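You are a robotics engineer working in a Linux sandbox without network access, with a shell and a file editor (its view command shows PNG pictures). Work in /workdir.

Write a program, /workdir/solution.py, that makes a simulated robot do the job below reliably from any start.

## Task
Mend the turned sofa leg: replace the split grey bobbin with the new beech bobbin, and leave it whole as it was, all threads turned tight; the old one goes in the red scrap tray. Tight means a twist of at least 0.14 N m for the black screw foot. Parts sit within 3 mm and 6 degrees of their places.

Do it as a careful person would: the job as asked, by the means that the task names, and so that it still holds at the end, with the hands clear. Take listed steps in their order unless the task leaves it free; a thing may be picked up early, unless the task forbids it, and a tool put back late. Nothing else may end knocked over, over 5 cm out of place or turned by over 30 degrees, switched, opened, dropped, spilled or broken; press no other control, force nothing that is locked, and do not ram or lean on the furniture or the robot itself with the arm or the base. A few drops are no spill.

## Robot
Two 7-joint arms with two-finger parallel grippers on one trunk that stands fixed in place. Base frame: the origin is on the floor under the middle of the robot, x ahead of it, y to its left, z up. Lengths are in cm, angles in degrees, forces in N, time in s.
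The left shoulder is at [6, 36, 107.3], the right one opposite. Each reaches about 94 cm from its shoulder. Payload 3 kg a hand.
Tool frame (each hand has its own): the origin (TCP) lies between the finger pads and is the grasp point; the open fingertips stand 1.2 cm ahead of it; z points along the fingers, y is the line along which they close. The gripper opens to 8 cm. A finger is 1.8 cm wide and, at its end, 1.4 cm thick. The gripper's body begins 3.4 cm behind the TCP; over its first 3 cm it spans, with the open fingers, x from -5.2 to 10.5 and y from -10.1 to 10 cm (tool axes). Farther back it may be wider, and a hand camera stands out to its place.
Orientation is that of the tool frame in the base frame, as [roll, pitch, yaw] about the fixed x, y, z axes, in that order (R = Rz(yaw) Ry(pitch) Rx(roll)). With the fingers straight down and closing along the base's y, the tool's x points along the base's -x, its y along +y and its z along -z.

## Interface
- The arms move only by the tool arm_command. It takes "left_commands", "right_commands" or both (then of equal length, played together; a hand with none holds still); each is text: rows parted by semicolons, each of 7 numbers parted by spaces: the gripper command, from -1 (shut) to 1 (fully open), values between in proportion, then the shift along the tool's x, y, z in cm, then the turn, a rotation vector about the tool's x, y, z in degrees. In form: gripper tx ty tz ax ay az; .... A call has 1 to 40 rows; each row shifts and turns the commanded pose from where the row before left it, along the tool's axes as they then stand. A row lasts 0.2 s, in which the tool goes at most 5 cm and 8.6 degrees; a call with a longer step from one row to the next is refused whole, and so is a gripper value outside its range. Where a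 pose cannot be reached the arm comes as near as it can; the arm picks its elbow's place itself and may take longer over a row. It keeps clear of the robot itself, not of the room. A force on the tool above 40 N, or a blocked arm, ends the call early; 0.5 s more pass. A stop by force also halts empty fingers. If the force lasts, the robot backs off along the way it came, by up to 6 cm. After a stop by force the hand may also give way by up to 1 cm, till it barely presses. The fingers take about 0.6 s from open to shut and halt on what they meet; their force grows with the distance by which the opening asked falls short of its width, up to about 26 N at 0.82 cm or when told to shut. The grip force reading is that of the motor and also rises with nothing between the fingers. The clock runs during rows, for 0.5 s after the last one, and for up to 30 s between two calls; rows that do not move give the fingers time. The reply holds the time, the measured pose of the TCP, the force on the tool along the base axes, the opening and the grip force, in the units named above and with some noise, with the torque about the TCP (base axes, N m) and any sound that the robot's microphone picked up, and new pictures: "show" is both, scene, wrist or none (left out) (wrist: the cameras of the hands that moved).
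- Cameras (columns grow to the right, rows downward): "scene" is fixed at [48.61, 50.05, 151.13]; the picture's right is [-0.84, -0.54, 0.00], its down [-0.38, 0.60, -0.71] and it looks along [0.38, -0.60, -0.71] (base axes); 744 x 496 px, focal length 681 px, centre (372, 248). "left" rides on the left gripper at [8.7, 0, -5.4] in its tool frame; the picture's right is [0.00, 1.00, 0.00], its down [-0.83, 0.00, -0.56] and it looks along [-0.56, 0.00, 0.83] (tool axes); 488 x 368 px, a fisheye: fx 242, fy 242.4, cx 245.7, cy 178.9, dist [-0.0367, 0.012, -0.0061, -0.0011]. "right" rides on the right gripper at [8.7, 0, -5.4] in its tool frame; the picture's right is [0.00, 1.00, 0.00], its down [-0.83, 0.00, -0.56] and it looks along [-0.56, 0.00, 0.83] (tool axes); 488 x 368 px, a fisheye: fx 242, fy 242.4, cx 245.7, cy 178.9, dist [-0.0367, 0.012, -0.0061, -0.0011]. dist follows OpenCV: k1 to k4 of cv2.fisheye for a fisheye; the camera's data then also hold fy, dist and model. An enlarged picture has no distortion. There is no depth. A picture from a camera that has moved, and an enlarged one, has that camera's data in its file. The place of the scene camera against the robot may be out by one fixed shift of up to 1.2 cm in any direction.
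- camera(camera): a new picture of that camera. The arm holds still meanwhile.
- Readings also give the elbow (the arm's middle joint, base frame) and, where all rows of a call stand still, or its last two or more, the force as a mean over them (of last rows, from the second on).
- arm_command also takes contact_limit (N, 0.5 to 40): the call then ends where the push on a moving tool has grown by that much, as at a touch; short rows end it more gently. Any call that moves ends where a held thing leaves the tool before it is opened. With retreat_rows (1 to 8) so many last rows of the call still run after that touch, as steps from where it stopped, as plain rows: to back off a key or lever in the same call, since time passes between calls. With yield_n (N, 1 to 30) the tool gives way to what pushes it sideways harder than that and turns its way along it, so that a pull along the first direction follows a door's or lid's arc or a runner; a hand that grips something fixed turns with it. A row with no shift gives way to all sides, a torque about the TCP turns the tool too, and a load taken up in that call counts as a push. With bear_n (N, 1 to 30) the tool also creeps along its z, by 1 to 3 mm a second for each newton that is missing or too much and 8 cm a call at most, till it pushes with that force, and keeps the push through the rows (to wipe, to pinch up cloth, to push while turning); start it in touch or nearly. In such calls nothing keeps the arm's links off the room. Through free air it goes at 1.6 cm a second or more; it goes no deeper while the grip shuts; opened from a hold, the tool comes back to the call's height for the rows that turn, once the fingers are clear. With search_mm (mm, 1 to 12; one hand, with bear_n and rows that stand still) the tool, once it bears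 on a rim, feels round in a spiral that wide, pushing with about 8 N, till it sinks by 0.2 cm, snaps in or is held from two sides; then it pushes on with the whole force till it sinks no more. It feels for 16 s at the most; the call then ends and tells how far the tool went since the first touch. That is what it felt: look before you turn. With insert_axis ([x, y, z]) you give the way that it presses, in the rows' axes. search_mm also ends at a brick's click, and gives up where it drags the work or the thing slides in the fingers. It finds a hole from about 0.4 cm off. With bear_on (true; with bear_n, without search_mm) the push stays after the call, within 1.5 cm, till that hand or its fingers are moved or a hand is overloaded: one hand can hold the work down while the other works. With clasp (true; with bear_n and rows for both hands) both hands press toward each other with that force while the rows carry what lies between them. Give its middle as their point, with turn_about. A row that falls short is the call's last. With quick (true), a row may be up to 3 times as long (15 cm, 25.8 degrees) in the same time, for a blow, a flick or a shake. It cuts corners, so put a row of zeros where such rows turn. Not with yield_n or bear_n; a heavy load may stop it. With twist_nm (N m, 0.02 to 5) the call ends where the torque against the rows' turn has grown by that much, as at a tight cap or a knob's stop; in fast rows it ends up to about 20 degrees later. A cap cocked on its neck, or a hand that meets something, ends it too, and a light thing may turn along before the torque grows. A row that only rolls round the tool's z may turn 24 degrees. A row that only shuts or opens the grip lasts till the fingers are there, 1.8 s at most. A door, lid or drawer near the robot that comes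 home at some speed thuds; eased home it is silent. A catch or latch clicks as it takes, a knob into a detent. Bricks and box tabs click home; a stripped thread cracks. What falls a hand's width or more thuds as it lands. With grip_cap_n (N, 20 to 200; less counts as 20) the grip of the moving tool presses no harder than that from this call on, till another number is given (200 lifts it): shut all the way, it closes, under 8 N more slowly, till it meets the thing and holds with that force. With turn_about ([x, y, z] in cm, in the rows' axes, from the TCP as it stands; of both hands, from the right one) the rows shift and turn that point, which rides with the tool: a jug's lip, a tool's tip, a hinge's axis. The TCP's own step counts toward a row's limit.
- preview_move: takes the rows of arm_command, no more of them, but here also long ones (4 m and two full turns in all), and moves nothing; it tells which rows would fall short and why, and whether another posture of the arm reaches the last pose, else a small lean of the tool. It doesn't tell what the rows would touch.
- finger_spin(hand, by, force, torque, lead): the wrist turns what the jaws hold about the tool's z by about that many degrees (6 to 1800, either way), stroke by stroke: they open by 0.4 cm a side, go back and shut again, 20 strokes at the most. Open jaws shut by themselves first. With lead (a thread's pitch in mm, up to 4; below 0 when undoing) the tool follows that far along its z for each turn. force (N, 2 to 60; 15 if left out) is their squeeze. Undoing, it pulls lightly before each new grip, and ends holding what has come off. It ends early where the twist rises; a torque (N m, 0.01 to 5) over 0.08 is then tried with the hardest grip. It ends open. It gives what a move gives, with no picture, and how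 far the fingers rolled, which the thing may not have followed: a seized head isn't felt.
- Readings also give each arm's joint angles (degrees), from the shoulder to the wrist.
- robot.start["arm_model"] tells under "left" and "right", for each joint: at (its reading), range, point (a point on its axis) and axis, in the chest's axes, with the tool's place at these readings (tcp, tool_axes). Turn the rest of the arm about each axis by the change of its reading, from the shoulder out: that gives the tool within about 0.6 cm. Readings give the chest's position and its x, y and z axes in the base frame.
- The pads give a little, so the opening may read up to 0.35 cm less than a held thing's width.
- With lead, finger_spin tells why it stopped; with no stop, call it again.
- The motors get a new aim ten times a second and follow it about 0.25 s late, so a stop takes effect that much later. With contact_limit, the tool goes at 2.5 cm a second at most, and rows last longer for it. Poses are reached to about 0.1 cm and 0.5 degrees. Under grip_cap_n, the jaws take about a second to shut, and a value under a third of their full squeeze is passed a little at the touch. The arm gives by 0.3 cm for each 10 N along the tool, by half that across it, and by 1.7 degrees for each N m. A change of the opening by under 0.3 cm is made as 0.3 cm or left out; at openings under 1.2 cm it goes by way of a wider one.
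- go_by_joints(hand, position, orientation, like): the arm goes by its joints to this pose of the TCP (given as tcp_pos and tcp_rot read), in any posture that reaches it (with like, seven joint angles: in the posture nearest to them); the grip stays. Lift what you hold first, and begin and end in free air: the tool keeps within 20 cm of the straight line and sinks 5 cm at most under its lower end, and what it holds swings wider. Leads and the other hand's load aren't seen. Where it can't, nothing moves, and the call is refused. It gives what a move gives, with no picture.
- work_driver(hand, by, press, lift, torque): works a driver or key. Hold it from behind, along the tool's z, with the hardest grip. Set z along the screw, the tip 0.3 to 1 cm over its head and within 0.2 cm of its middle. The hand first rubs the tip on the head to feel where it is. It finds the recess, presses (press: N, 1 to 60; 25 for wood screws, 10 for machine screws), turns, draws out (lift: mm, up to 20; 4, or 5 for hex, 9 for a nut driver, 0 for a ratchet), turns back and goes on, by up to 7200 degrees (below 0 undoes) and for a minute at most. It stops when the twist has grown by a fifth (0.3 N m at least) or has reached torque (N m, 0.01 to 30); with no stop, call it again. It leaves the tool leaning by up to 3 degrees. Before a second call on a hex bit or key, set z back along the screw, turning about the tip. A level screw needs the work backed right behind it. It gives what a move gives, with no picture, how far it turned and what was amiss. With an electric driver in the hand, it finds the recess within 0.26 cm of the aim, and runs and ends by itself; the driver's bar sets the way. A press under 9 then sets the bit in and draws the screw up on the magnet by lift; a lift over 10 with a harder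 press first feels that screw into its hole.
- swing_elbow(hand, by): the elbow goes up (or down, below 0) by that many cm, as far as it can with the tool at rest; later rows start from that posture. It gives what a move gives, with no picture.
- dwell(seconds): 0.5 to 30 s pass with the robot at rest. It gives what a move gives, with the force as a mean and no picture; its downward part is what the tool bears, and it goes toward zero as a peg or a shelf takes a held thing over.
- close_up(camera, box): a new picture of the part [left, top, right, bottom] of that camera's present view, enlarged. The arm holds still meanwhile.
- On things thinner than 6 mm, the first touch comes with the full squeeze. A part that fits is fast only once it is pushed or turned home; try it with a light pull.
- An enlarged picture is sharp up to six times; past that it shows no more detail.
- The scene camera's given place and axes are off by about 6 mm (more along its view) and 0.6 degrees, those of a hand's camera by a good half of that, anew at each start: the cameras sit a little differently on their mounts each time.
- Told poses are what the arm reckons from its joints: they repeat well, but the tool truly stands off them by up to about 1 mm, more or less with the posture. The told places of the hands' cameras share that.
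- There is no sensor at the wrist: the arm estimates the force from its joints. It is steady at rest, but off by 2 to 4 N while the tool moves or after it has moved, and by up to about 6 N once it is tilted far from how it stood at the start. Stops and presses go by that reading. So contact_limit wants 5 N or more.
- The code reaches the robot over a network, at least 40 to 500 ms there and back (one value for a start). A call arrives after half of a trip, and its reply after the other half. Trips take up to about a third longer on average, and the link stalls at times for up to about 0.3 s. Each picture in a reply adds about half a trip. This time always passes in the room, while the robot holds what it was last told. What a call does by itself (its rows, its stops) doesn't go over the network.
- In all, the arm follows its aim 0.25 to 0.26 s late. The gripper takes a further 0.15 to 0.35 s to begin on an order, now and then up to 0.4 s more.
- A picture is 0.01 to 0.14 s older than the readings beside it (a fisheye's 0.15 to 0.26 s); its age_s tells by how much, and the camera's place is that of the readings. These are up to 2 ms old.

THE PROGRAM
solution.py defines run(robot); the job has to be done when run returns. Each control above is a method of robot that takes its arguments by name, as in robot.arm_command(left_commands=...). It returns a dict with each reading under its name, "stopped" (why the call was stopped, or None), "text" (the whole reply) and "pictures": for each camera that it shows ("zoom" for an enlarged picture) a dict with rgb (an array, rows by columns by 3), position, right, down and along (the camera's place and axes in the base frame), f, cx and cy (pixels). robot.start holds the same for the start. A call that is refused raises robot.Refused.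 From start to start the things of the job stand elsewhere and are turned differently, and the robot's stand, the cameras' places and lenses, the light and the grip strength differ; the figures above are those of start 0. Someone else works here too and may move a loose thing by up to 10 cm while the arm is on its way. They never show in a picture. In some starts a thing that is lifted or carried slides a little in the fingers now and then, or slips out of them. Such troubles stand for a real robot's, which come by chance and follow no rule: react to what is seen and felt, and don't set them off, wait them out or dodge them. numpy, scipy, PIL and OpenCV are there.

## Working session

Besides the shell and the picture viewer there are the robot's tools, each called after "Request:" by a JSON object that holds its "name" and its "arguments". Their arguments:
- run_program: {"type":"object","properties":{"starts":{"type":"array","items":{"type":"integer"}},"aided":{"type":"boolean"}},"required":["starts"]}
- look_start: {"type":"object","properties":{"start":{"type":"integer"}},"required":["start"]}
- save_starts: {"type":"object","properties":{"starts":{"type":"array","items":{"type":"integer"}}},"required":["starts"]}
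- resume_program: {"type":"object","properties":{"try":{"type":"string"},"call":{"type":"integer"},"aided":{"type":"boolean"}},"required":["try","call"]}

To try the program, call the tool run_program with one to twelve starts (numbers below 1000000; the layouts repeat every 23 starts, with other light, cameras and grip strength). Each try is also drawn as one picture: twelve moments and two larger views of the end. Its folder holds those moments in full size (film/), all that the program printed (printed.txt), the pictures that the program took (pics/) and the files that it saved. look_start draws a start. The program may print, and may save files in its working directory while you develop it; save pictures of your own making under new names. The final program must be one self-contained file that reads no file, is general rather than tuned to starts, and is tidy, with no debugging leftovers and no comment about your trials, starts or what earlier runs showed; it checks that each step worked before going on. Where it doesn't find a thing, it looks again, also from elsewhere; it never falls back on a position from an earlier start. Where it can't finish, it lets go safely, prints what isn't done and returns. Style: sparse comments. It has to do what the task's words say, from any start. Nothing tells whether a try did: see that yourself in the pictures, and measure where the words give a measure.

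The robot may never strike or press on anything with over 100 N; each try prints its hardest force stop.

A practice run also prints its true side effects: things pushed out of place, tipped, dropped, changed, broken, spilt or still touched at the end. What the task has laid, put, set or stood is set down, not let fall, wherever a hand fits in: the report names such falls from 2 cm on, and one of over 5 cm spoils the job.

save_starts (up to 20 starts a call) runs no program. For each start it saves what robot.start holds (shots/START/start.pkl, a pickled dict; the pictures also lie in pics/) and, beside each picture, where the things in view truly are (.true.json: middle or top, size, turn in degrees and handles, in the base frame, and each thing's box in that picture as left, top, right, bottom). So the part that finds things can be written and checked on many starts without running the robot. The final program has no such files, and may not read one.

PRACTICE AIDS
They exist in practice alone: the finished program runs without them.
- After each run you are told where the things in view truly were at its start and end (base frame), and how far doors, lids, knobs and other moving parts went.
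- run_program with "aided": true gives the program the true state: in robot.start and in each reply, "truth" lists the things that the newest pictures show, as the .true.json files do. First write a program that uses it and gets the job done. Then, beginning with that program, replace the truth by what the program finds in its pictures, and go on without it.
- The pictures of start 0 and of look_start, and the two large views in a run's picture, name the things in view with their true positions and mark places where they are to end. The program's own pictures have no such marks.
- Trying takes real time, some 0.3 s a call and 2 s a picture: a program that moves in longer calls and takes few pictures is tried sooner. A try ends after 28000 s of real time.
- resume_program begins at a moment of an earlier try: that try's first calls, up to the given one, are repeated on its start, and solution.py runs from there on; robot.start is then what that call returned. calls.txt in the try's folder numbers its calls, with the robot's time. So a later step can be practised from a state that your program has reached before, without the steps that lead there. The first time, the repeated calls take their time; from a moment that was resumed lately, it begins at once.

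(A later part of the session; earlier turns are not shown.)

View /workdir/my/e6_s1.png

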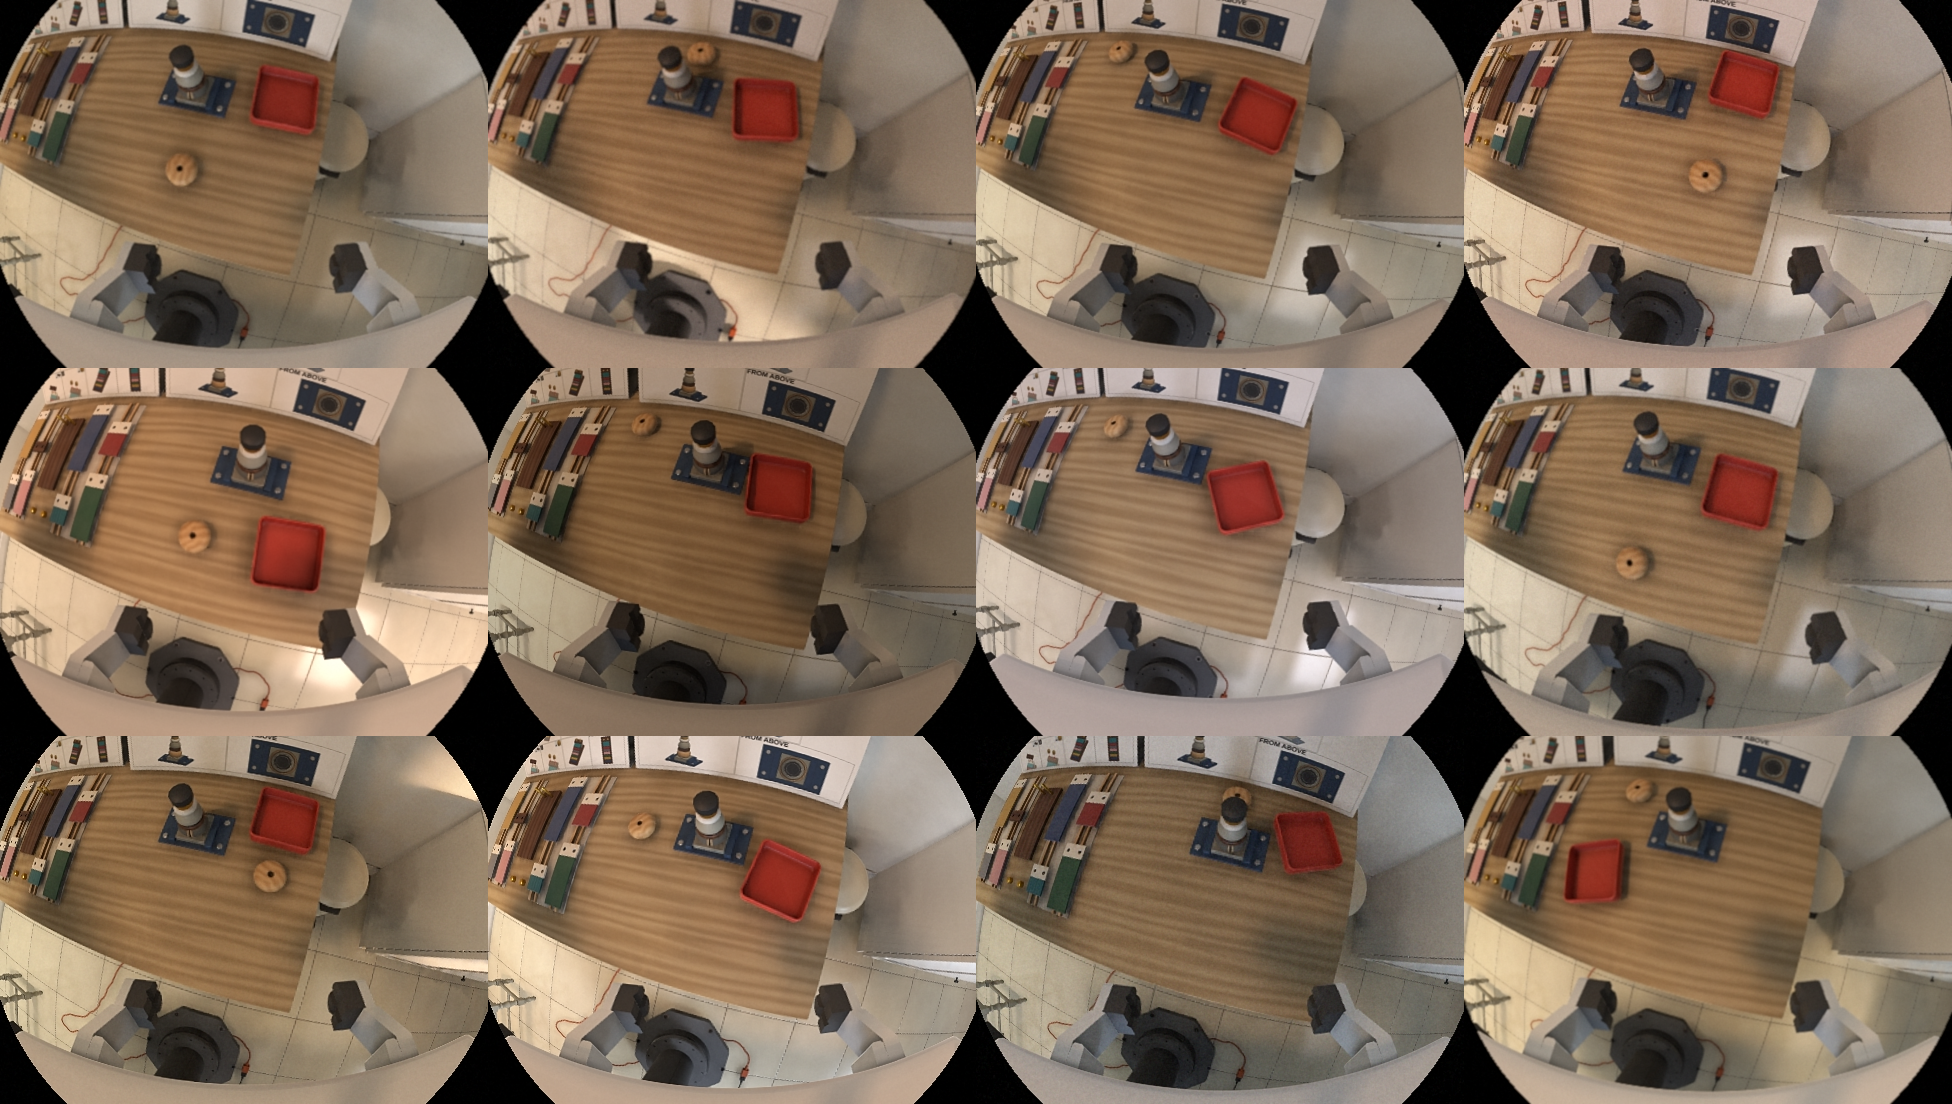

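View /workdir/my/e6_foot1.png

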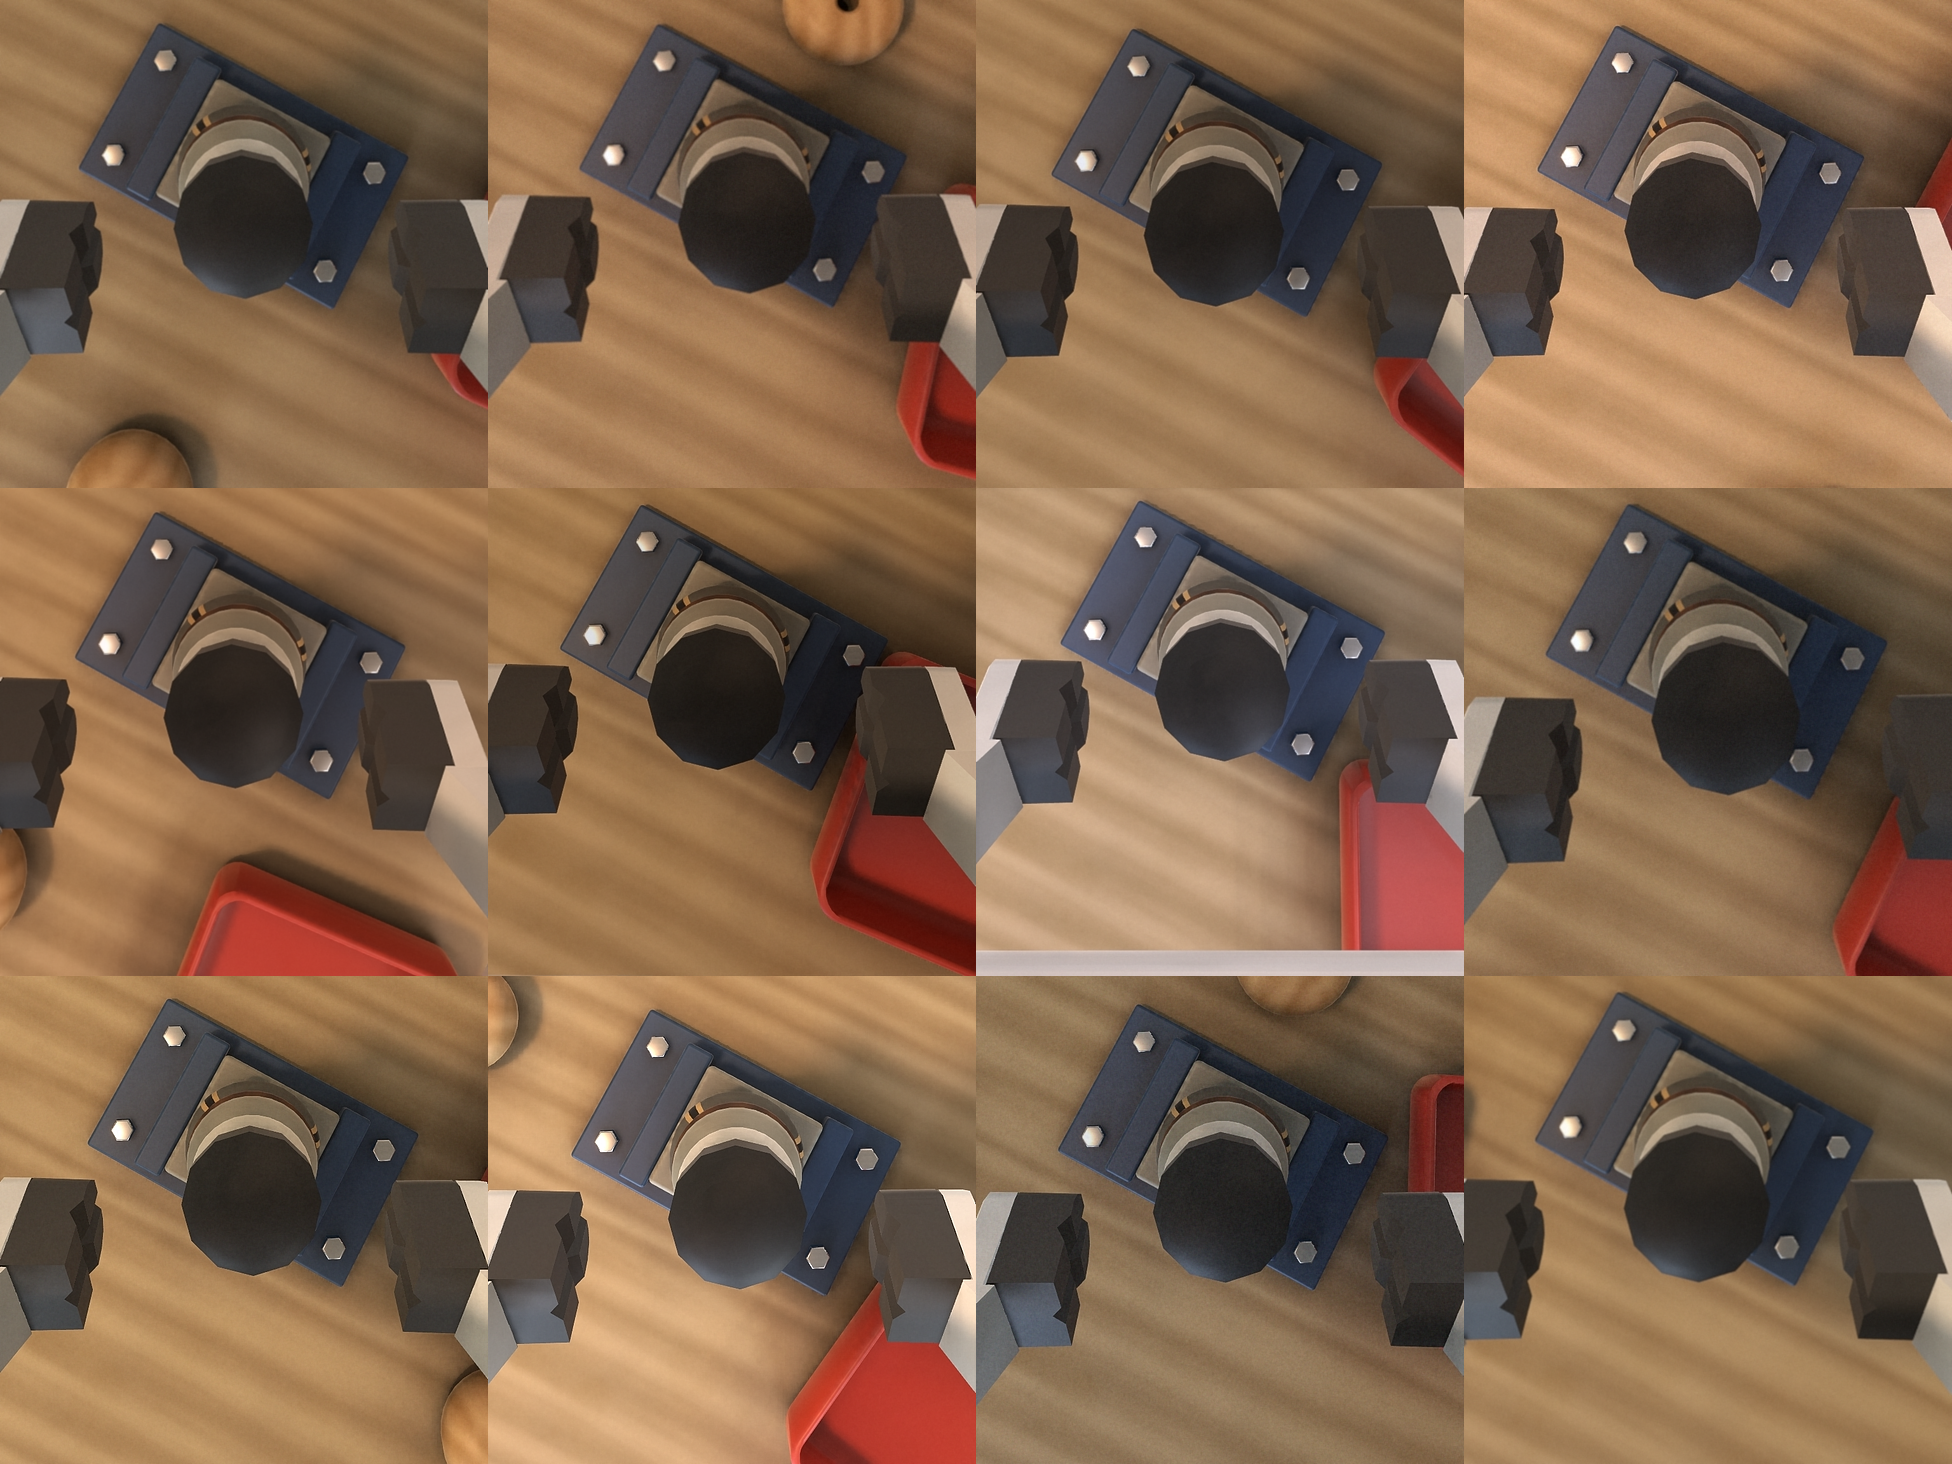

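View /workdir/my/e6_f3.png

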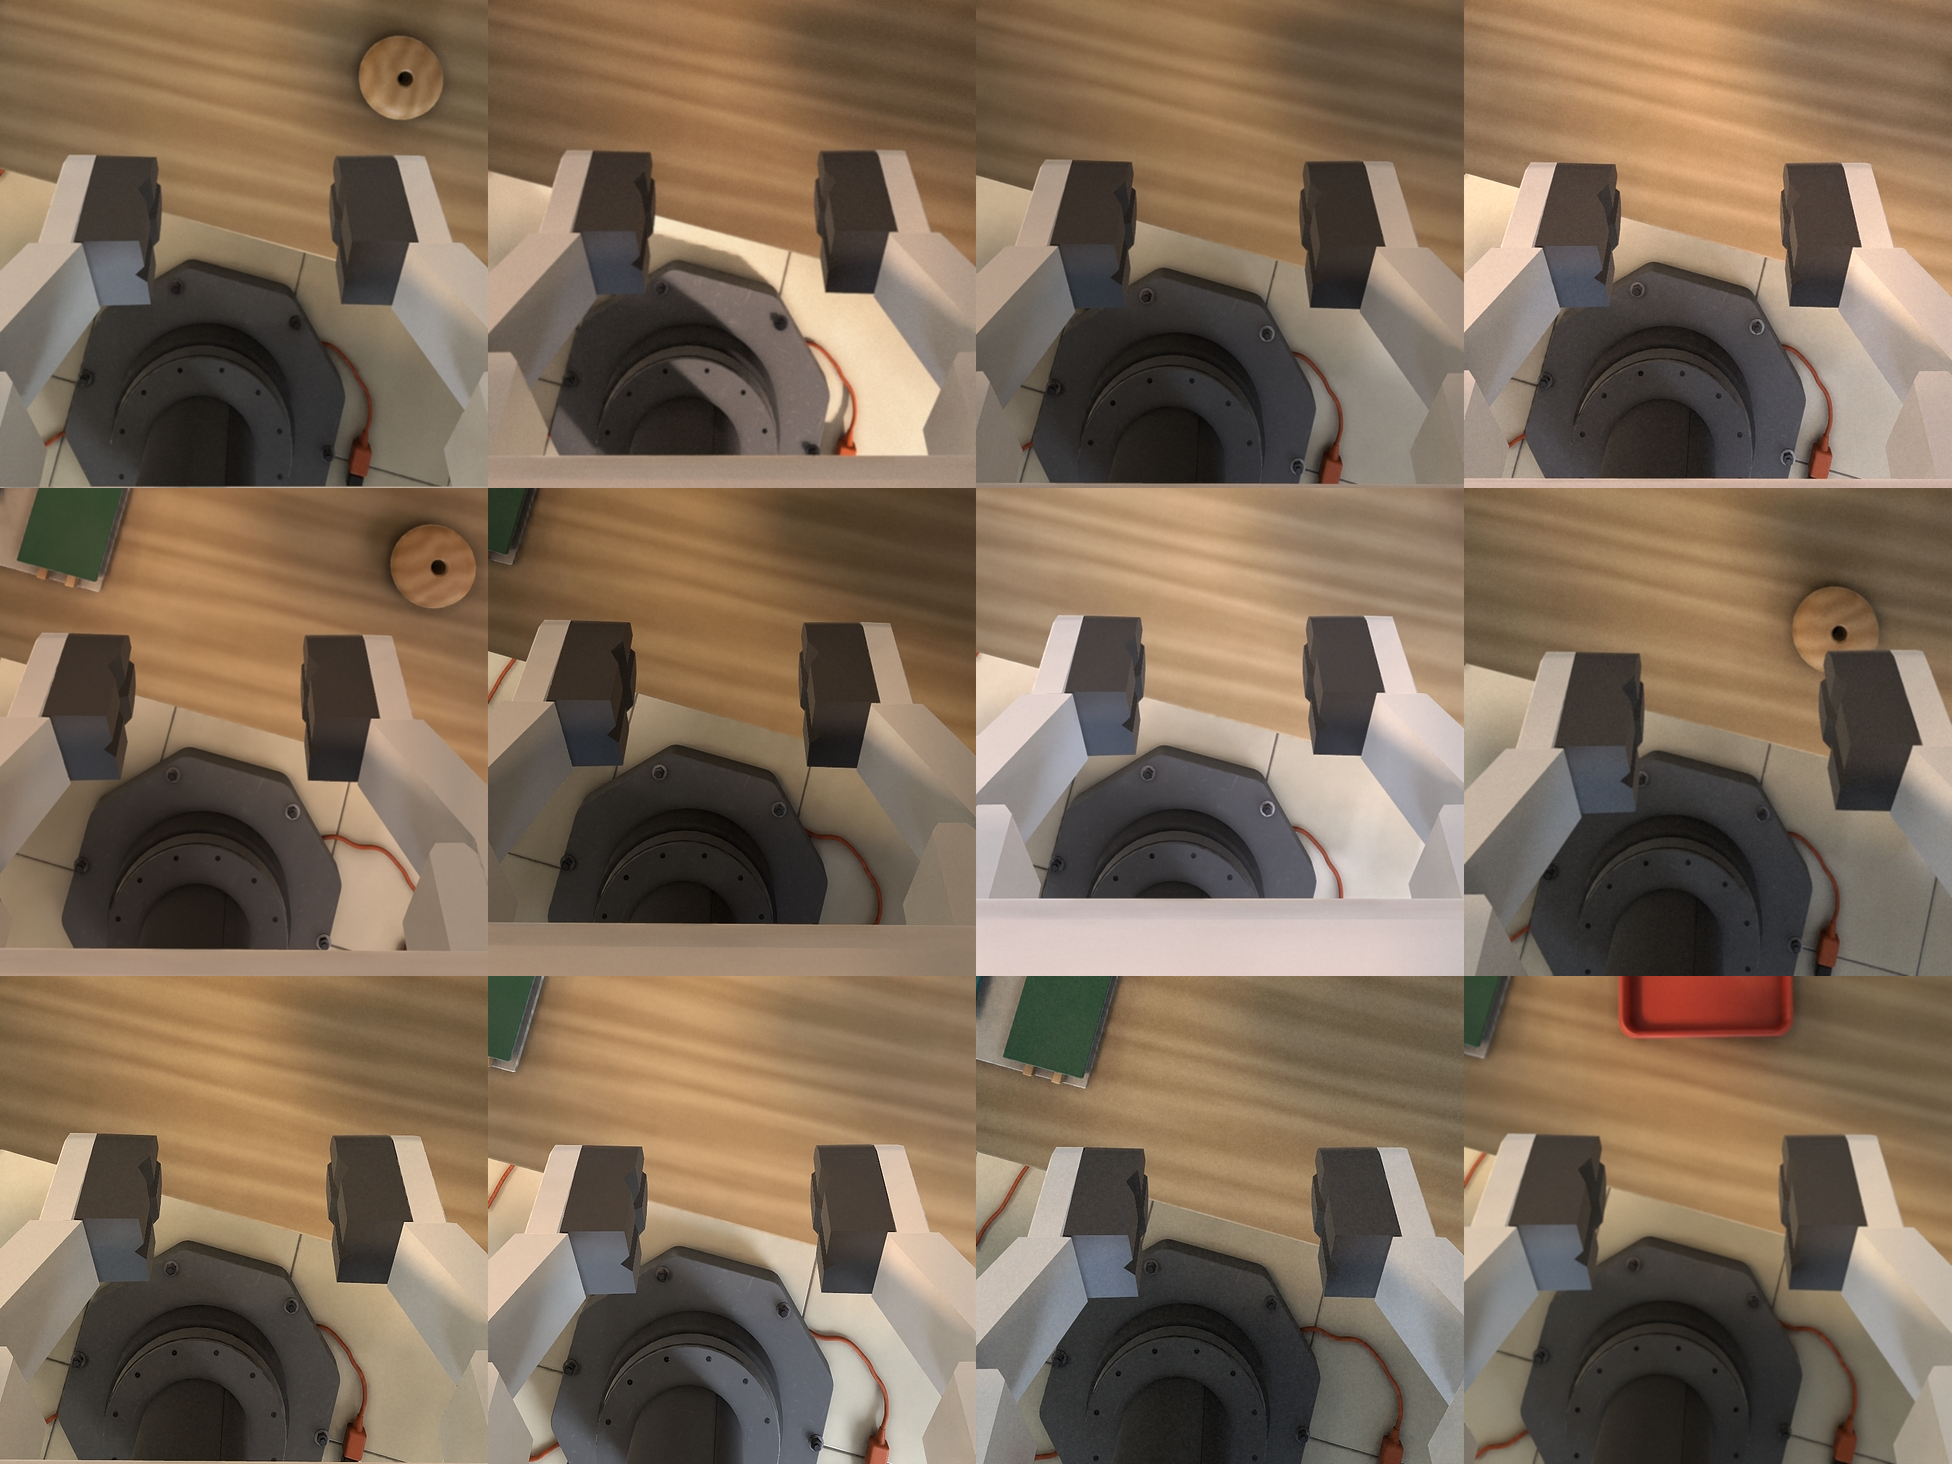

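```bash
cd /workdir; cut -c1-220 runs/005_start1/calls.txt | head -30; cut -c1-420 runs/005_start1/printed.txt | sed -n 1,22p
```

```text
1 1.6 s arm_command
2 4.5 s arm_command
3 5.4 s arm_command
4 6.3 s arm_command
5 7.2 s arm_command
6 9.2 s arm_command
7 10.0 s arm_command
8 11.0 s arm_command
9 11.9 s arm_command
10 14.3 s arm_command
11 15.2 s arm_command
12 15.5 s close_up
13 63.6 s finger_spin
14 63.8 s close_up
15 103.2 s finger_spin
16 103.5 s close_up
17 142.6 s finger_spin
18 142.8 s close_up
19 200.9 s finger_spin
20 201.1 s close_up
21 239.6 s finger_spin
22 239.8 s close_up
23 277.0 s finger_spin
24 277.2 s close_up
go left [ 45  30 105] -> [ 45.02  30.05 104.97] err 0.06 0.22 [9.2, -25.6, -0.6, 148.2, -0.1, 57.3, 8.8] None [-0.4, -1.9, 0.9]
go right [ 60 -10 100] -> [ 59.92  -9.97 100.08] err 0.12 0.14 [14.1, 13.0, 12.3, 112.7, -3.5, 54.6, -41.8] None [-1.6, 0.5, -0.5]
still [ 59.93 -10.   100.07] [-179.9, 0.0, -110.2]
still [ 59.92 -10.   100.07] [-179.9, 0.0, -110.2]
still [ 59.92 -10.   100.07] [-179.9, 0.0, -110.2]
go right [76.5  1.5 92. ] -> [76.51  1.51 91.98] err 0.02 0.14 [23.8, 62.8, 9.9, 42.4, -9.1, 75.3, -39.1] None [-0.9, 1.1, 0.6]
still [76.51  1.53 91.92] [-179.9, 0.0, -110.2]
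still [76.51  1.54 91.93] [-179.9, 0.0, -110.2]
still [76.51  1.53 91.92] [-179.9, 0.0, -110.2]
go right [76.5  1.5 84.6] -> [76.47  1.49 84.63] err 0.04 0.22 [22.7, 68.0, 12.0, 44.0, -12.1, 69.0, -58.3] None [0.0, -0.8, 1.1]
go right [76.5  1.5 84.6] -> [76.55  1.55 84.52] err 0.11 0.17 [22.9, 68.6, 12.0, 43.0, -12.0, 69.4, -58.3] None [-0.4, -0.2, 0.9]
0 ['clock: 63.6', 'right_tcp_pos: [76.5, 1.42, 84.63]', 'right_tcp_rot: [179.2, 0.7, -90.5]', 'right_wrist_force: [-0.8, 0.3, -0.1]', 'right_mean force: [-0.5, 0.65, -0.04]', 'right_moment: [-0.08, -0.11, -0.13]', 'right_grip_width: 4.77', 'right_gripper_force: 0.0', 'right_joint angles: [23.0, 68.4, 11.0, 43.1, -10.0, 69.6, -58.8]', 'right_elbow: [35.21, -21.91, 111.41]', 'fingers rolled: -360.0', 'strokes: 5']
{'stopped': None, 'clock': 63.6, 'fingers rolled': -360.0, 'strokes': 5, 'pictures': {}}
{'name': 'black screw foot', 'centre': [76.5, 1.5, 84.2], 'size': [3.2, 3.2, 1.8], 'yaw': -89.0, 'tilt': 0, 'foot_top_z': [83.3, 85.1]}
1 ['clock: 103.2', 'right_tcp_pos: [76.52, 1.46, 84.78]', 'right_tcp_rot: [178.1, 0.6, -89.7]', 'right_wrist_force: [-0.7, -0.6, -0.1]', 'right_mean force: [-1.05, -0.77, -0.24]', 'right_moment: [0.03, -0.18, 0.1]', 'right_grip_width: 4.79', 'right_gripper_force: 0.0', 'right_joint angles: [23.7, 70.9, 10.4, 38.0, -8.8, 73.1, -60.3]', 'right_elbow: [35.2, -21.6, 110.0]', 'fingers rolled: -360.0', 'strokes: 4']
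{'stopped': None, 'clock': 103.2, 'fingers rolled': -360.0, 'strokes': 4, 'pictures': {}}
{'name': 'black screw foot', 'centre': [76.5, 1.5, 84.3], 'size': [3.2, 3.2, 1.8], 'yaw': -89.0, 'tilt': 0, 'foot_top_z': [83.4, 85.2]}
2 ['clock: 142.6', 'right_tcp_pos: [76.51, 1.4, 84.87]', 'right_tcp_rot: [178.1, 0.0, -89.1]', 'right_wrist_force: [-1.9, -0.8, -1.0]', 'right_mean force: [-2.06, -0.23, -1.28]', 'right_moment: [-0.1, -0.09, 0.21]', 'right_grip_width: 4.79', 'right_gripper_force: 0.1', 'right_joint angles: [23.9, 71.5, 10.3, 36.5, -9.2, 74.2, -60.9]', 'right_elbow: [35.2, -21.5, 109.58]', 'fingers rolled: -360.0', 'strokes: 4']
{'stopped': None, 'clock': 142.6, 'fingers rolled': -360.0, 'strokes': 4, 'pictures': {}}
{'name': 'black screw foot', 'centre': [76.5, 1.5, 84.4], 'size': [3.2, 3.2, 1.8], 'yaw': -90.0, 'tilt': 0, 'foot_top_z': [83.5, 85.3]}
3 ['clock: 200.9', 'right_tcp_pos: [76.52, 1.43, 84.92]', 'right_tcp_rot: [179.7, -0.8, -122.5]', 'right_wrist_force: [0.1, -0.3, -0.7]', 'right_mean force: [-0.4, -0.08, -0.83]', 'right_moment: [0.09, -0.02, -0.12]', 'right_grip_width: 4.79', 'right_gripper_force: 0.2', 'right_joint angles: [23.7, 69.2, 10.4, 40.9, -10.4, 71.4, -26.6]', 'right_elbow: [35.09, -21.6, 110.92]', 'fingers rolled: -360.0', 'strokes: 7']
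{'stopped': None, 'clock': 200.9, 'fingers rolled': -360.0, 'strokes': 7, 'pictures': {}}
```

```bash
cd /workdir; cat > lib1.py <<'E'
import numpy as np, pickle, time
from scipy.spatial.transform import Rotation as Rot
def R_of(rpy): return Rot.from_euler('xyz',rpy,degrees=True).as_matrix()
def toolR(az,tilt):
    a,t=np.radians([az,tilt])
    h=np.array([np.cos(a),np.sin(a),0]); up=np.array([0,0,1.])
    z=np.sin(t)*h-np.cos(t)*up
    x=np.cos(t)*h+np.sin(t)*up
    return np.c_[x,np.cross(z,x),z]
def tr(r,name):
    for t in r.get('truth',[]):
        if name in t['name']: return t.get('centre',t.get('top')),t['yaw'],t.get('tilt')
class Arm:
    def __init__(s,robot,side):
        s.robot,s.side=robot,side; s.upd(robot.start); s.grip=s.w/4-1; s.sync()
    def sync(s): s.cp,s.cR=s.p,s.R
    def upd(s,r):
        k=s.side+'_'; s.r=r; s.p=np.array(r[k+'tcp_pos']); s.R=R_of(r[k+'tcp_rot']); s.q=np.array(r[k+'joint angles']); s.w=r[k+'grip_width']; s.f=np.array(r.get(k+'mean force',r[k+'wrist_force'])); s.m=r[k+'moment']; return r
    def send(s,rows,**k):
        for r in rows:
            s.cp=s.cp+s.cR@np.array(r[1:4]); s.cR=s.cR@Rot.from_rotvec(r[4:],degrees=True).as_matrix()
        r=s.upd(s.robot.arm_command(**{s.side+'_commands':'; '.join(' '.join('%.4f'%v for v in r) for r in rows)},**k))
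        if r['stopped']: s.sync()
        return r
    def go(s,p,R=None,step=4,ang=8,wait=0,**k):
        if R is None: R=s.cR
        d=np.array(p,float)-s.cp; rv=Rot.from_matrix(s.cR.T@R).as_rotvec()
        n=max(1,int(np.ceil(np.linalg.norm(d)/step)),int(np.ceil(np.degrees(np.linalg.norm(rv))/ang)))
        rows=[];Rk=s.cR
        for i in range(n):
            rows.append([s.grip,*(Rk.T@d/n),*np.degrees(rv/n)]); Rk=Rk@Rot.from_rotvec(rv/n).as_matrix()
        rows+=[[s.grip,0,0,0,0,0,0]]*wait
        while len(rows)>40:
            s.send(rows[:40]); rows=rows[40:]
        return s.send(rows,**k)
    def exact(s,p,R=None):
        s.go(p,R,wait=1)
        for i in range(2):
            e=np.array(p)-s.p
            if np.linalg.norm(e)<.05: break
            s.go(s.cp+np.clip(e,-.2,.2),wait=1)
    def roll(s,a,**k):
        n=int(np.ceil(abs(a)/23.9)); return s.send([[s.grip,0,0,0,0,0,a/n]]*n,**k)
    def jaw(s,w): s.grip=max(-1,w/4-1); return s.send([[s.grip,0,0,0,0,0,0]])
    def st(s): return 't%.1f p%s rot%s q7 %.0f w%.2f f%s m%s %s'%(s.r['clock'],s.p,s.r[s.side+'_tcp_rot'],s.q[6],s.w,s.f.round(1),s.m,s.r['stopped'])
E
cat > ex7.py <<'E'
def run(robot):
    A=Arm(robot,'right'); leg=[76.5,1.5]
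    def z(): return tr(robot.close_up(camera='right',box=[165,190,325,340]),'foot')
    A.jaw(4.6); print(A.st())
    A.roll(100-A.q[6]); print(A.st()); top=84.55
    for k in range(10):
        A.exact([*leg,top]); A.jaw(0); print(k,'grip',A.st())
        A.roll(-290); print('  turned',A.st())
        z0=A.p[2]; A.go(A.cp+[0,0,.35],wait=2); print('  pull',round(A.p[2]-z0,2),A.f,z())
        if A.p[2]-z0>.25 and k>3: break
        A.go(A.cp-[0,0,.3]); A.jaw(4.6); A.roll(290); top+=.1
    A.go(A.cp+[0,0,2],step=.5,contact_limit=8); print('off',A.st(),z())
    A.exact([*leg,A.p[2]]); A.go(A.cp-[0,0,3],step=.3,contact_limit=5); print('on',A.st(),z())
    for k in range(10):
        A.roll(290,bear_n=4,twist_nm=.1); A.sync(); print(k,'screw',A.st(),z())
        if A.r['stopped']: break
        A.jaw(4.6); A.roll(-190-A.q[6]); A.exact([*leg,A.p[2]]); A.jaw(2.6)
    r=robot.finger_spin(hand='right',by=360,lead=1.25,force=20,torque=.25); A.upd(r); print(r['text'],z())
E
cat lib1.py ex7.py > solution.py
```

```text
(no output)
```

Request:
{"name": "resume_program", "arguments": {"try": "005_start1", "call": 10, "aided": true}}

```text
start 1: the program ran to its end; ended at 163 s after 86 calls; force stops 0; side effects: none; picture: runs/009_start1/film.png
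truly, at the start (base frame, cm): new beech bobbin middle [67.2, 11.5, 74.2], turned -21.0 degrees; dark leg collar middle [76.5, 1.5, 77.8], turned -90.0 degrees; grey leg baluster middle [76.5, 1.5, 79.6], turned -90.0 degrees; white leg bead middle [76.5, 1.5, 81.5], turned -90.0 degrees; brass leg ferrule middle [76.5, 1.5, 82.6], turned -90.0 degrees; black screw foot middle [76.5, 1.5, 84.1], turned -90.0 degrees; split grey bobbin middle [76.5, 1.5, 76.0], turned -90.0 degrees; scrap tray top [71.0, -11.4, 73.4], turned -109.0 degrees; green velvet swatch middle [64.0, 28.8, 74.4], turned -90.0 degrees; teal corduroy swatch middle [62.0, 36.4, 74.4], turned -90.0 degrees; ribbed card rest middle [72.0, 32.6, 73.6], turned -90.0 degrees; red canvas swatch middle [78.0, 28.8, 74.4], turned -90.0 degrees; brass post cap middle [60.0, 42.8, 73.6], turned -90.0 degrees
truly, at the end (base frame, cm): new beech bobbin middle [67.2, 11.5, 74.2], turned -21.0 degrees; dark leg collar middle [76.5, 1.5, 77.8], turned -90.0 degrees; grey leg baluster middle [76.5, 1.5, 79.6], turned -90.0 degrees; white leg bead middle [76.5, 1.5, 81.5], turned -90.0 degrees; brass leg ferrule middle [76.5, 1.5, 82.6], turned -90.0 degrees; black screw foot middle [76.5, 1.5, 84.7], turned 44.0 degrees; split grey bobbin middle [76.5, 1.5, 76.0], turned -90.0 degrees; scrap tray top [71.0, -11.4, 73.4], turned -109.0 degrees; red scrap tray middle [71.0, -11.4, 74.4], turned -109.0 degrees; sofa leg leaflet middle [99.2, 1.5, 86.3], turned -90.0 degrees; red canvas swatch middle [78.0, 28.8, 74.4], turned -90.0 degrees; green velvet swatch middle [64.0, 28.8, 74.4], turned -90.0 degrees; ribbed card rest middle [72.0, 32.6, 73.6], turned -90.0 degrees; teal corduroy swatch middle [62.0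, 36.4, 74.4], turned -90.0 degrees; blue twill swatch middle [78.2, 36.4, 74.4], turned -90.0 degrees; brass post cap middle [60.0, 42.8, 73.6], turned -90.0 degrees
9 -3.3  0.9] m[-0.22, -0.25, 0.07] None
  pull 0.0 [ 2.37 -0.86 -4.28] ([76.5, 1.5, 84.6], -79.0, 0)
5 grip t97.8 p[76.51  1.49 85.07] rot[-179.7, -0.1, 111.9] q7 93 w3.09 f[ 1.9  1.3 -0.6] m[-0.27, -0.03, 0.14] None
  turned t101.1 p[76.56  1.48 85.2 ] rot[-179.9, 0.0, 42.2] q7 -186 w3.09 f[ 0.3  0.6 -0.3] m[-0.24, -0.42, -0.02] None
  pull 0.0 [ 2.91  1.67 -4.95] ([76.5, 1.5, 84.7], -149.0, 0)
6 grip t113.0 p[76.5   1.49 85.2 ] rot[179.8, 0.0, 112.1] q7 93 w3.08 f[-0.2  1.9  0.7] m[-0.15, -0.13, -0.03] None
  turned t116.5 p[76.58  1.47 85.29] rot[-180.0, -0.1, 42.1] q7 -186 w3.08 f[6.7 2.  0.9] m[-0.3, 0.06, -0.16] None
  pull 0.0 [ 8.24  3.79 -3.97] ([76.5, 1.5, 84.8], 142.0, 0)
7 grip t128.6 p[76.49  1.53 85.28] rot[-179.9, -0.2, 111.8] q7 93 w3.08 f[-0.7 -0.5 -0. ] m[-0.03, -0.17, 0.05] None
  turned t132.1 p[76.59  1.53 85.32] rot[-179.8, 0.1, 42.3] q7 -187 w3.08 f[-0.7 -1.8  2. ] m[-0.15, -0.04, -0.01] None
  pull 0.29 [-0.54 -1.11 -1.44] ([76.5, 1.5, 85.1], 73.0, 1)
off t135.1 p[76.54  1.53 87.57] rot[-179.8, 0.3, 42.0] q7 -187 w3.08 f[-0.9  1.3 -3. ] m[-0.08, -0.04, -0.18] None ([76.5, 1.5, 87.1], 73.0, 1)
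on t140.1 p[76.51  1.43 85.39] rot[-179.7, 0.3, 41.9] q7 -187 w3.06 f[ 1.2 -0.2  1. ] m[-0.27, 0.19, 0.02] stopped in row 9 (right hand): the force on the tool changed by as much as was asked; the commanded pose now lies on the row's line, as far along as the tool got ([76.5, 1.5, 84.8], 76.0, 0)
0 screw t141.8 p[76.51  1.44 85.37] rot[-179.9, 0.0, 10.1] q7 -156 w3.04 f[ 1.4 -0.9  2.1] m[-0.24, 0.13, 0.26] stopped in row 3 (right hand): the torque grew by the amount asked; the commanded pose is now the measured one ([76.5, 1.5, 84.8], 44.0, 0)
clock: 162.5
left_tcp_pos: [45.01, 29.98, 104.94]
left_tcp_rot: [180.0, 0.0, -180.0]
left_wrist_force: [0.0, 0.2, 0.6]
left_mean force: [0.07, 0.22, 0.49]
left_moment: [-0.07, -0.14, -0.03]
left_grip_width: 8.0
left_gripper_force: 0.0
left_joint angles: [9.2, -25.4, -0.4, 148.0, -0.2, 57.4, 9.0]
left_elbow: [0.0, 36.99, 139.41]
right_tcp_pos: [76.52, 1.42, 85.28]
right_tcp_rot: [179.8, 0.3, -170.4]
right_wrist_force: [0.8, 1.1, -0.7]
right_mean force: [0.79, 1.2, -0.68]
right_moment: [-0.14, -0.06, 0.11]
right_grip_width: 4.79
right_gripper_force: 0.0
right_joint angles: [27.9, 65.9, 0.0, 46.2, 0.0, 67.6, 18.4]
right_elbow: [34.5, -20.9, 112.7]
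chest position: [-0.0, 0.02, 107.29]
chest axes: [[1.0, 0.0, 0.0], [0.0, 1.0, 0.0], [0.0, 0.0, 1.0]]
fingers rolled: 360.0
strokes: 3 ([76.5, 1.5, 84.7], 44.0, 0)
```

```bash
cd /workdir; cut -c1-200 runs/009_start1/printed.txt | head -20; sed -n 10,30p runs/009_start1/calls.txt
```

```text
t15.6 p[76.47  1.51 84.63] rot[179.9, -0.2, -90.1] q7 -58 w4.60 f[ 0.2 -1.3  0.8] m[0.05, 0.09, 0.04] None
t17.7 p[76.54  1.46 84.51] rot[-179.8, 0.1, 111.3] q7 94 w4.60 f[ 0.1 -0.3  1.4] m[-0.13, 0.04, 0.05] None
0 grip t23.0 p[76.47  1.57 84.63] rot[-179.8, 0.1, 111.8] q7 94 w3.10 f[-1.8  0.5 -0.9] m[-0.26, -0.17, -0.01] None
  turned t26.3 p[76.59  1.52 84.72] rot[180.0, -0.1, 42.1] q7 -186 w3.10 f[2.  0.2 0.6] m[-0.08, -0.07, -0.05] None
  pull 0.0 [ 4.77  0.36 -3.83] ([76.5, 1.5, 84.2], -160.0, 0)
1 grip t36.7 p[76.52  1.48 84.52] rot[-179.7, 0.0, 111.8] q7 93 w3.10 f[-1.2  0.2  0.1] m[-0.12, -0.08, 0.08] None
  turned t40.0 p[76.57  1.47 84.64] rot[180.0, -0.1, 42.0] q7 -186 w3.10 f[-1.6  0.   1.1] m[-0.11, -0.06, 0.08] None
  pull 0.0 [ 1.14  1.07 -6.2 ] ([76.5, 1.5, 84.3], 130.0, 0)
2 grip t52.4 p[76.5   1.46 84.81] rot[-179.9, -0.2, 112.0] q7 93 w3.10 f[ 3.9  2.7 -0. ] m[-0.09, -0.24, 0.01] None
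  turned t55.8 p[76.55  1.45 84.92] rot[180.0, -0.2, 42.2] q7 -186 w3.10 f[ 5.1 -1.1  0.4] m[-0.04, 0.03, 0.12] None
  pull 0.0 [ 6.8  -0.56 -3.86] ([76.5, 1.5, 84.4], 60.0, 0)
3 grip t67.9 p[76.54  1.42 84.83] rot[-179.8, 0.0, 111.9] q7 93 w3.10 f[-1.1  0.9 -0.3] m[-0.33, -0.09, -0.09] None
  turned t71.2 p[76.54  1.41 84.92] rot[180.0, 0.0, 42.3] q7 -186 w3.10 f[-1.3  0.1  2. ] m[-0.24, -0.14, 0.2] None
  pull 0.0 [ 0.09  0.47 -4.05] ([76.5, 1.5, 84.5], -9.0, 0)
4 grip t82.4 p[76.5   1.48 84.95] rot[-180.0, 0.0, 112.0] q7 93 w3.10 f[-0.1 -0.3  0.5] m[0.12, 0.08, 0.0] None
  turned t85.7 p[76.56  1.46 85.04] rot[179.9, 0.1, 42.0] q7 -186 w3.10 f[-0.9 -3.3  0.9] m[-0.22, -0.25, 0.07] None
  pull 0.0 [ 2.37 -0.86 -4.28] ([76.5, 1.5, 84.6], -79.0, 0)
5 grip t97.8 p[76.51  1.49 85.07] rot[-179.7, -0.1, 111.9] q7 93 w3.09 f[ 1.9  1.3 -0.6] m[-0.27, -0.03, 0.14] None
  turned t101.1 p[76.56  1.48 85.2 ] rot[-179.9, 0.0, 42.2] q7 -186 w3.09 f[ 0.3  0.6 -0.3] m[-0.24, -0.42, -0.02] None
  pull 0.0 [ 2.91  1.67 -4.95] ([76.5, 1.5, 84.7], -149.0, 0)
10 14.3 s arm_command
11 15.6 s arm_command
12 17.7 s arm_command
13 19.0 s arm_command
14 20.0 s arm_command
15 21.1 s arm_command
16 23.0 s arm_command
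17 26.3 s arm_command
18 27.6 s arm_command
19 27.8 s close_up
20 28.8 s arm_command
21 30.4 s arm_command
22 33.8 s arm_command
23 34.9 s arm_command
24 36.7 s arm_command
25 40.0 s arm_command
26 41.4 s arm_command
27 41.6 s close_up
28 42.5 s arm_command
29 43.9 s arm_command
30 47.1 s arm_command
```

```bash
cd /workdir; cat > ex8.py <<'E'
def run(robot):
    A=Arm(robot,'right'); leg=[76.5,1.5]
    def z(): return tr(robot.close_up(camera='right',box=[165,190,325,340]),'foot')
    top=85.2
    for k in range(5):
        A.roll(-190-A.q[6]); A.go([*leg,top],wait=1); A.jaw(2.7)
        A.roll(290,twist_nm=.35); print(k,'screw',A.st()[:150],z()); top-=.1
        A.jaw(4.6)
        if A.r['stopped']: break
    A.roll(-100-A.q[6]); A.exact([*leg,top])
    for k in range(3):
        r=robot.finger_spin(hand='right',by=720,lead=1.25,force=20,torque=.25); A.upd(r); A.sync(); print({k:v for k,v in r.items() if not k.startswith(('left','right','chest','text','truth'))},A.st()[:110],z())
        if r['stopped']: break
    A.jaw(0); A.go(A.cp,wait=3); print(A.st())
    for k in range(12):
        A.send([[-1,0,0,0,0,0,3],[-1,0,0,0,0,0,0],[-1,0,0,0,0,0,0]]); print(A.r['right_tcp_rot'][2],A.m[2],z(),[ (k,v) for k,v in A.r.items() if 'sound' in k or 'heard' in k])
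E
cat lib1.py ex8.py > solution.py; tail -2 runs/009_start1/calls.txt
```

```text
95 162.5 s finger_spin
96 162.7 s close_up
```

Request:
{"name": "resume_program", "arguments": {"try": "009_start1", "call": 85, "aided": true}}

```text
start 1: the program ran to its end; ended at 281 s after 62 calls; force stops 0; side effects: leg foot is still touched; picture: runs/010_start1/film.png
truly, at the start (base frame, cm): new beech bobbin middle [67.2, 11.5, 74.2], turned -21.0 degrees; dark leg collar middle [76.5, 1.5, 77.8], turned -90.0 degrees; grey leg baluster middle [76.5, 1.5, 79.6], turned -90.0 degrees; white leg bead middle [76.5, 1.5, 81.5], turned -90.0 degrees; brass leg ferrule middle [76.5, 1.5, 82.6], turned -90.0 degrees; black screw foot middle [76.5, 1.5, 84.1], turned -90.0 degrees; split grey bobbin middle [76.5, 1.5, 76.0], turned -90.0 degrees; scrap tray top [71.0, -11.4, 73.4], turned -109.0 degrees; green velvet swatch middle [64.0, 28.8, 74.4], turned -90.0 degrees; teal corduroy swatch middle [62.0, 36.4, 74.4], turned -90.0 degrees; ribbed card rest middle [72.0, 32.6, 73.6], turned -90.0 degrees; red canvas swatch middle [78.0, 28.8, 74.4], turned -90.0 degrees; brass post cap middle [60.0, 42.8, 73.6], turned -90.0 degrees
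truly, at the end (base frame, cm): new beech bobbin middle [67.2, 11.5, 74.2], turned -21.0 degrees; dark leg collar middle [76.5, 1.5, 77.8], turned -90.0 degrees; grey leg baluster middle [76.5, 1.5, 79.6], turned -90.0 degrees; white leg bead middle [76.5, 1.5, 81.5], turned -90.0 degrees; brass leg ferrule middle [76.5, 1.5, 82.6], turned -90.0 degrees; black screw foot middle [76.5, 1.5, 84.1], turned 59.0 degrees; split grey bobbin middle [76.5, 1.5, 76.0], turned -90.0 degrees; scrap tray top [71.0, -11.4, 73.4], turned -109.0 degrees; red scrap tray middle [71.0, -11.4, 74.4], turned -109.0 degrees; sofa leg leaflet middle [99.2, 1.5, 86.3], turned -90.0 degrees; red canvas swatch middle [78.0, 28.8, 74.4], turned -90.0 degrees; green velvet swatch middle [64.0, 28.8, 74.4], turned -90.0 degrees; ribbed card rest middle [72.0, 32.6, 73.6], turned -90.0 degrees; teal corduroy swatch middle [62.0, 36.4, 74.4], turned -90.0 degrees; blue twill swatch middle [78.2, 36.4, 74.4], turned -90.0 degrees; brass post cap middle [60.0, 42.8, 73.6], turned -90.0 degrees
0 screw t142.0 p[76.51  1.5  85.39] rot[-179.9, 0.0, 133.5] q7 72 w3.10 f[-1.5  0.5 -0.5] m[-0.14, -0.19, 0.1] stopped in row 13 (right hand): the torque grew ([76.5, 1.5, 84.7], 164.0, 0)
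1 screw t152.2 p[76.52  1.41 84.98] rot[180.0, 0.1, 105.4] q7 99 w3.13 f[-1.  -1.6  1.9] m[-0.28, 0.01, -0.04] None ([76.5, 1.5, 84.6], -126.0, 0)
2 screw t162.9 p[76.53  1.42 84.96] rot[179.9, 0.1, 104.5] q7 100 w3.13 f[ 2.5 -1.7 -0.3] m[-0.31, 0.25, 0.06] None ([76.5, 1.5, 84.5], -57.0, 0)
3 screw t173.7 p[76.54  1.39 84.75] rot[180.0, 0.1, 104.3] q7 100 w3.15 f[ 0.7 -2.5 -0.3] m[-0.07, -0.06, 0.03] None ([76.5, 1.5, 84.4], 14.0, 0)
4 screw t184.4 p[76.54  1.41 84.73] rot[-180.0, 0.2, 104.6] q7 100 w3.13 f[ 1.7 -2.5 -0.3] m[0.0, -0.09, 0.1] None ([76.5, 1.5, 84.3], 83.0, 0)
{'stopped': None, 'clock': 234.9, 'fingers rolled': 720.0, 'strokes': 5, 'pictures': {}} t234.9 p[76.55  1.43 84.46] rot[179.9, -0.1, 124.3] q7 82 w4.77 f[-1.2 -0.2 -0. ] m[-0.02, -0.15, -0.04] None ([76.5, 1.5, 84.1], 83.0, 0)
{'stopped': 'the twist at the wrist rose to the torque asked for', 'clock': 258.4, 'fingers rolled': 11.0, 'strokes': 2, 'pictures': {}} t258.4 p[76.51  1.47 84.43] rot[179.9, 0.2, -82.0] q7 -66 w4.75 f[-1.2 -1.  -0.7] m[0.01, -0.08, 0.02] the twi ([76.5, 1.5, 84.1], 61.0, 0)
t262.0 p[76.54  1.47 84.44] rot[180.0, 0.2, -82.0] q7 -66 w3.01 f[ 0.8  0.2 -0.8] m[0.0, -0.15, 0.05] None
-84.4 0.31 ([76.5, 1.5, 84.1], 59.0, 0) []
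-86.8 0.69 ([76.5, 1.5, 84.1], 58.0, 0) []
-89.8 0.7 ([76.5, 1.5, 84.1], 58.0, 0) []
-93.0 0.53 ([76.5, 1.5, 84.1], 58.0, 0) []
-95.9 0.65 ([76.5, 1.5, 84.1], 58.0, 0) []
-99.0 0.63 ([76.5, 1.5, 84.1], 58.0, 0) []
-102.1 0.5 ([76.5, 1.5, 84.1], 58.0, 0) []
-105.2 0.43 ([76.5, 1.5, 84.1], 58.0, 0) []
-108.5 0.34 ([76.5, 1.5, 84.1], 58.0, 0) []
-111.3 0.3 ([76.5, 1.5, 84.1], 59.0, 0) []
-114.2 0.16 ([76.5, 1.5, 84.1], 59.0, 0) []
-117.5 0.19 ([76.5, 1.5, 84.1], 59.0, 0) []
```

```bash
cd /workdir; cut -c1-330 runs/010_start1/printed.txt | head -12
```

```text
0 screw t142.0 p[76.51  1.5  85.39] rot[-179.9, 0.0, 133.5] q7 72 w3.10 f[-1.5  0.5 -0.5] m[-0.14, -0.19, 0.1] stopped in row 13 (right hand): the torque grew ([76.5, 1.5, 84.7], 164.0, 0)
1 screw t152.2 p[76.52  1.41 84.98] rot[180.0, 0.1, 105.4] q7 99 w3.13 f[-1.  -1.6  1.9] m[-0.28, 0.01, -0.04] None ([76.5, 1.5, 84.6], -126.0, 0)
2 screw t162.9 p[76.53  1.42 84.96] rot[179.9, 0.1, 104.5] q7 100 w3.13 f[ 2.5 -1.7 -0.3] m[-0.31, 0.25, 0.06] None ([76.5, 1.5, 84.5], -57.0, 0)
3 screw t173.7 p[76.54  1.39 84.75] rot[180.0, 0.1, 104.3] q7 100 w3.15 f[ 0.7 -2.5 -0.3] m[-0.07, -0.06, 0.03] None ([76.5, 1.5, 84.4], 14.0, 0)
4 screw t184.4 p[76.54  1.41 84.73] rot[-180.0, 0.2, 104.6] q7 100 w3.13 f[ 1.7 -2.5 -0.3] m[0.0, -0.09, 0.1] None ([76.5, 1.5, 84.3], 83.0, 0)
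{'stopped': None, 'clock': 234.9, 'fingers rolled': 720.0, 'strokes': 5, 'pictures': {}} t234.9 p[76.55  1.43 84.46] rot[179.9, -0.1, 124.3] q7 82 w4.77 f[-1.2 -0.2 -0. ] m[-0.02, -0.15, -0.04] None ([76.5, 1.5, 84.1], 83.0, 0)
{'stopped': 'the twist at the wrist rose to the torque asked for', 'clock': 258.4, 'fingers rolled': 11.0, 'strokes': 2, 'pictures': {}} t258.4 p[76.51  1.47 84.43] rot[179.9, 0.2, -82.0] q7 -66 w4.75 f[-1.2 -1.  -0.7] m[0.01, -0.08, 0.02] the twi ([76.5, 1.5, 84.1], 61.0, 0)
t262.0 p[76.54  1.47 84.44] rot[180.0, 0.2, -82.0] q7 -66 w3.01 f[ 0.8  0.2 -0.8] m[0.0, -0.15, 0.05] None
-84.4 0.31 ([76.5, 1.5, 84.1], 59.0, 0) []
-86.8 0.69 ([76.5, 1.5, 84.1], 58.0, 0) []
-89.8 0.7 ([76.5, 1.5, 84.1], 58.0, 0) []
-93.0 0.53 ([76.5, 1.5, 84.1], 58.0, 0) []
```

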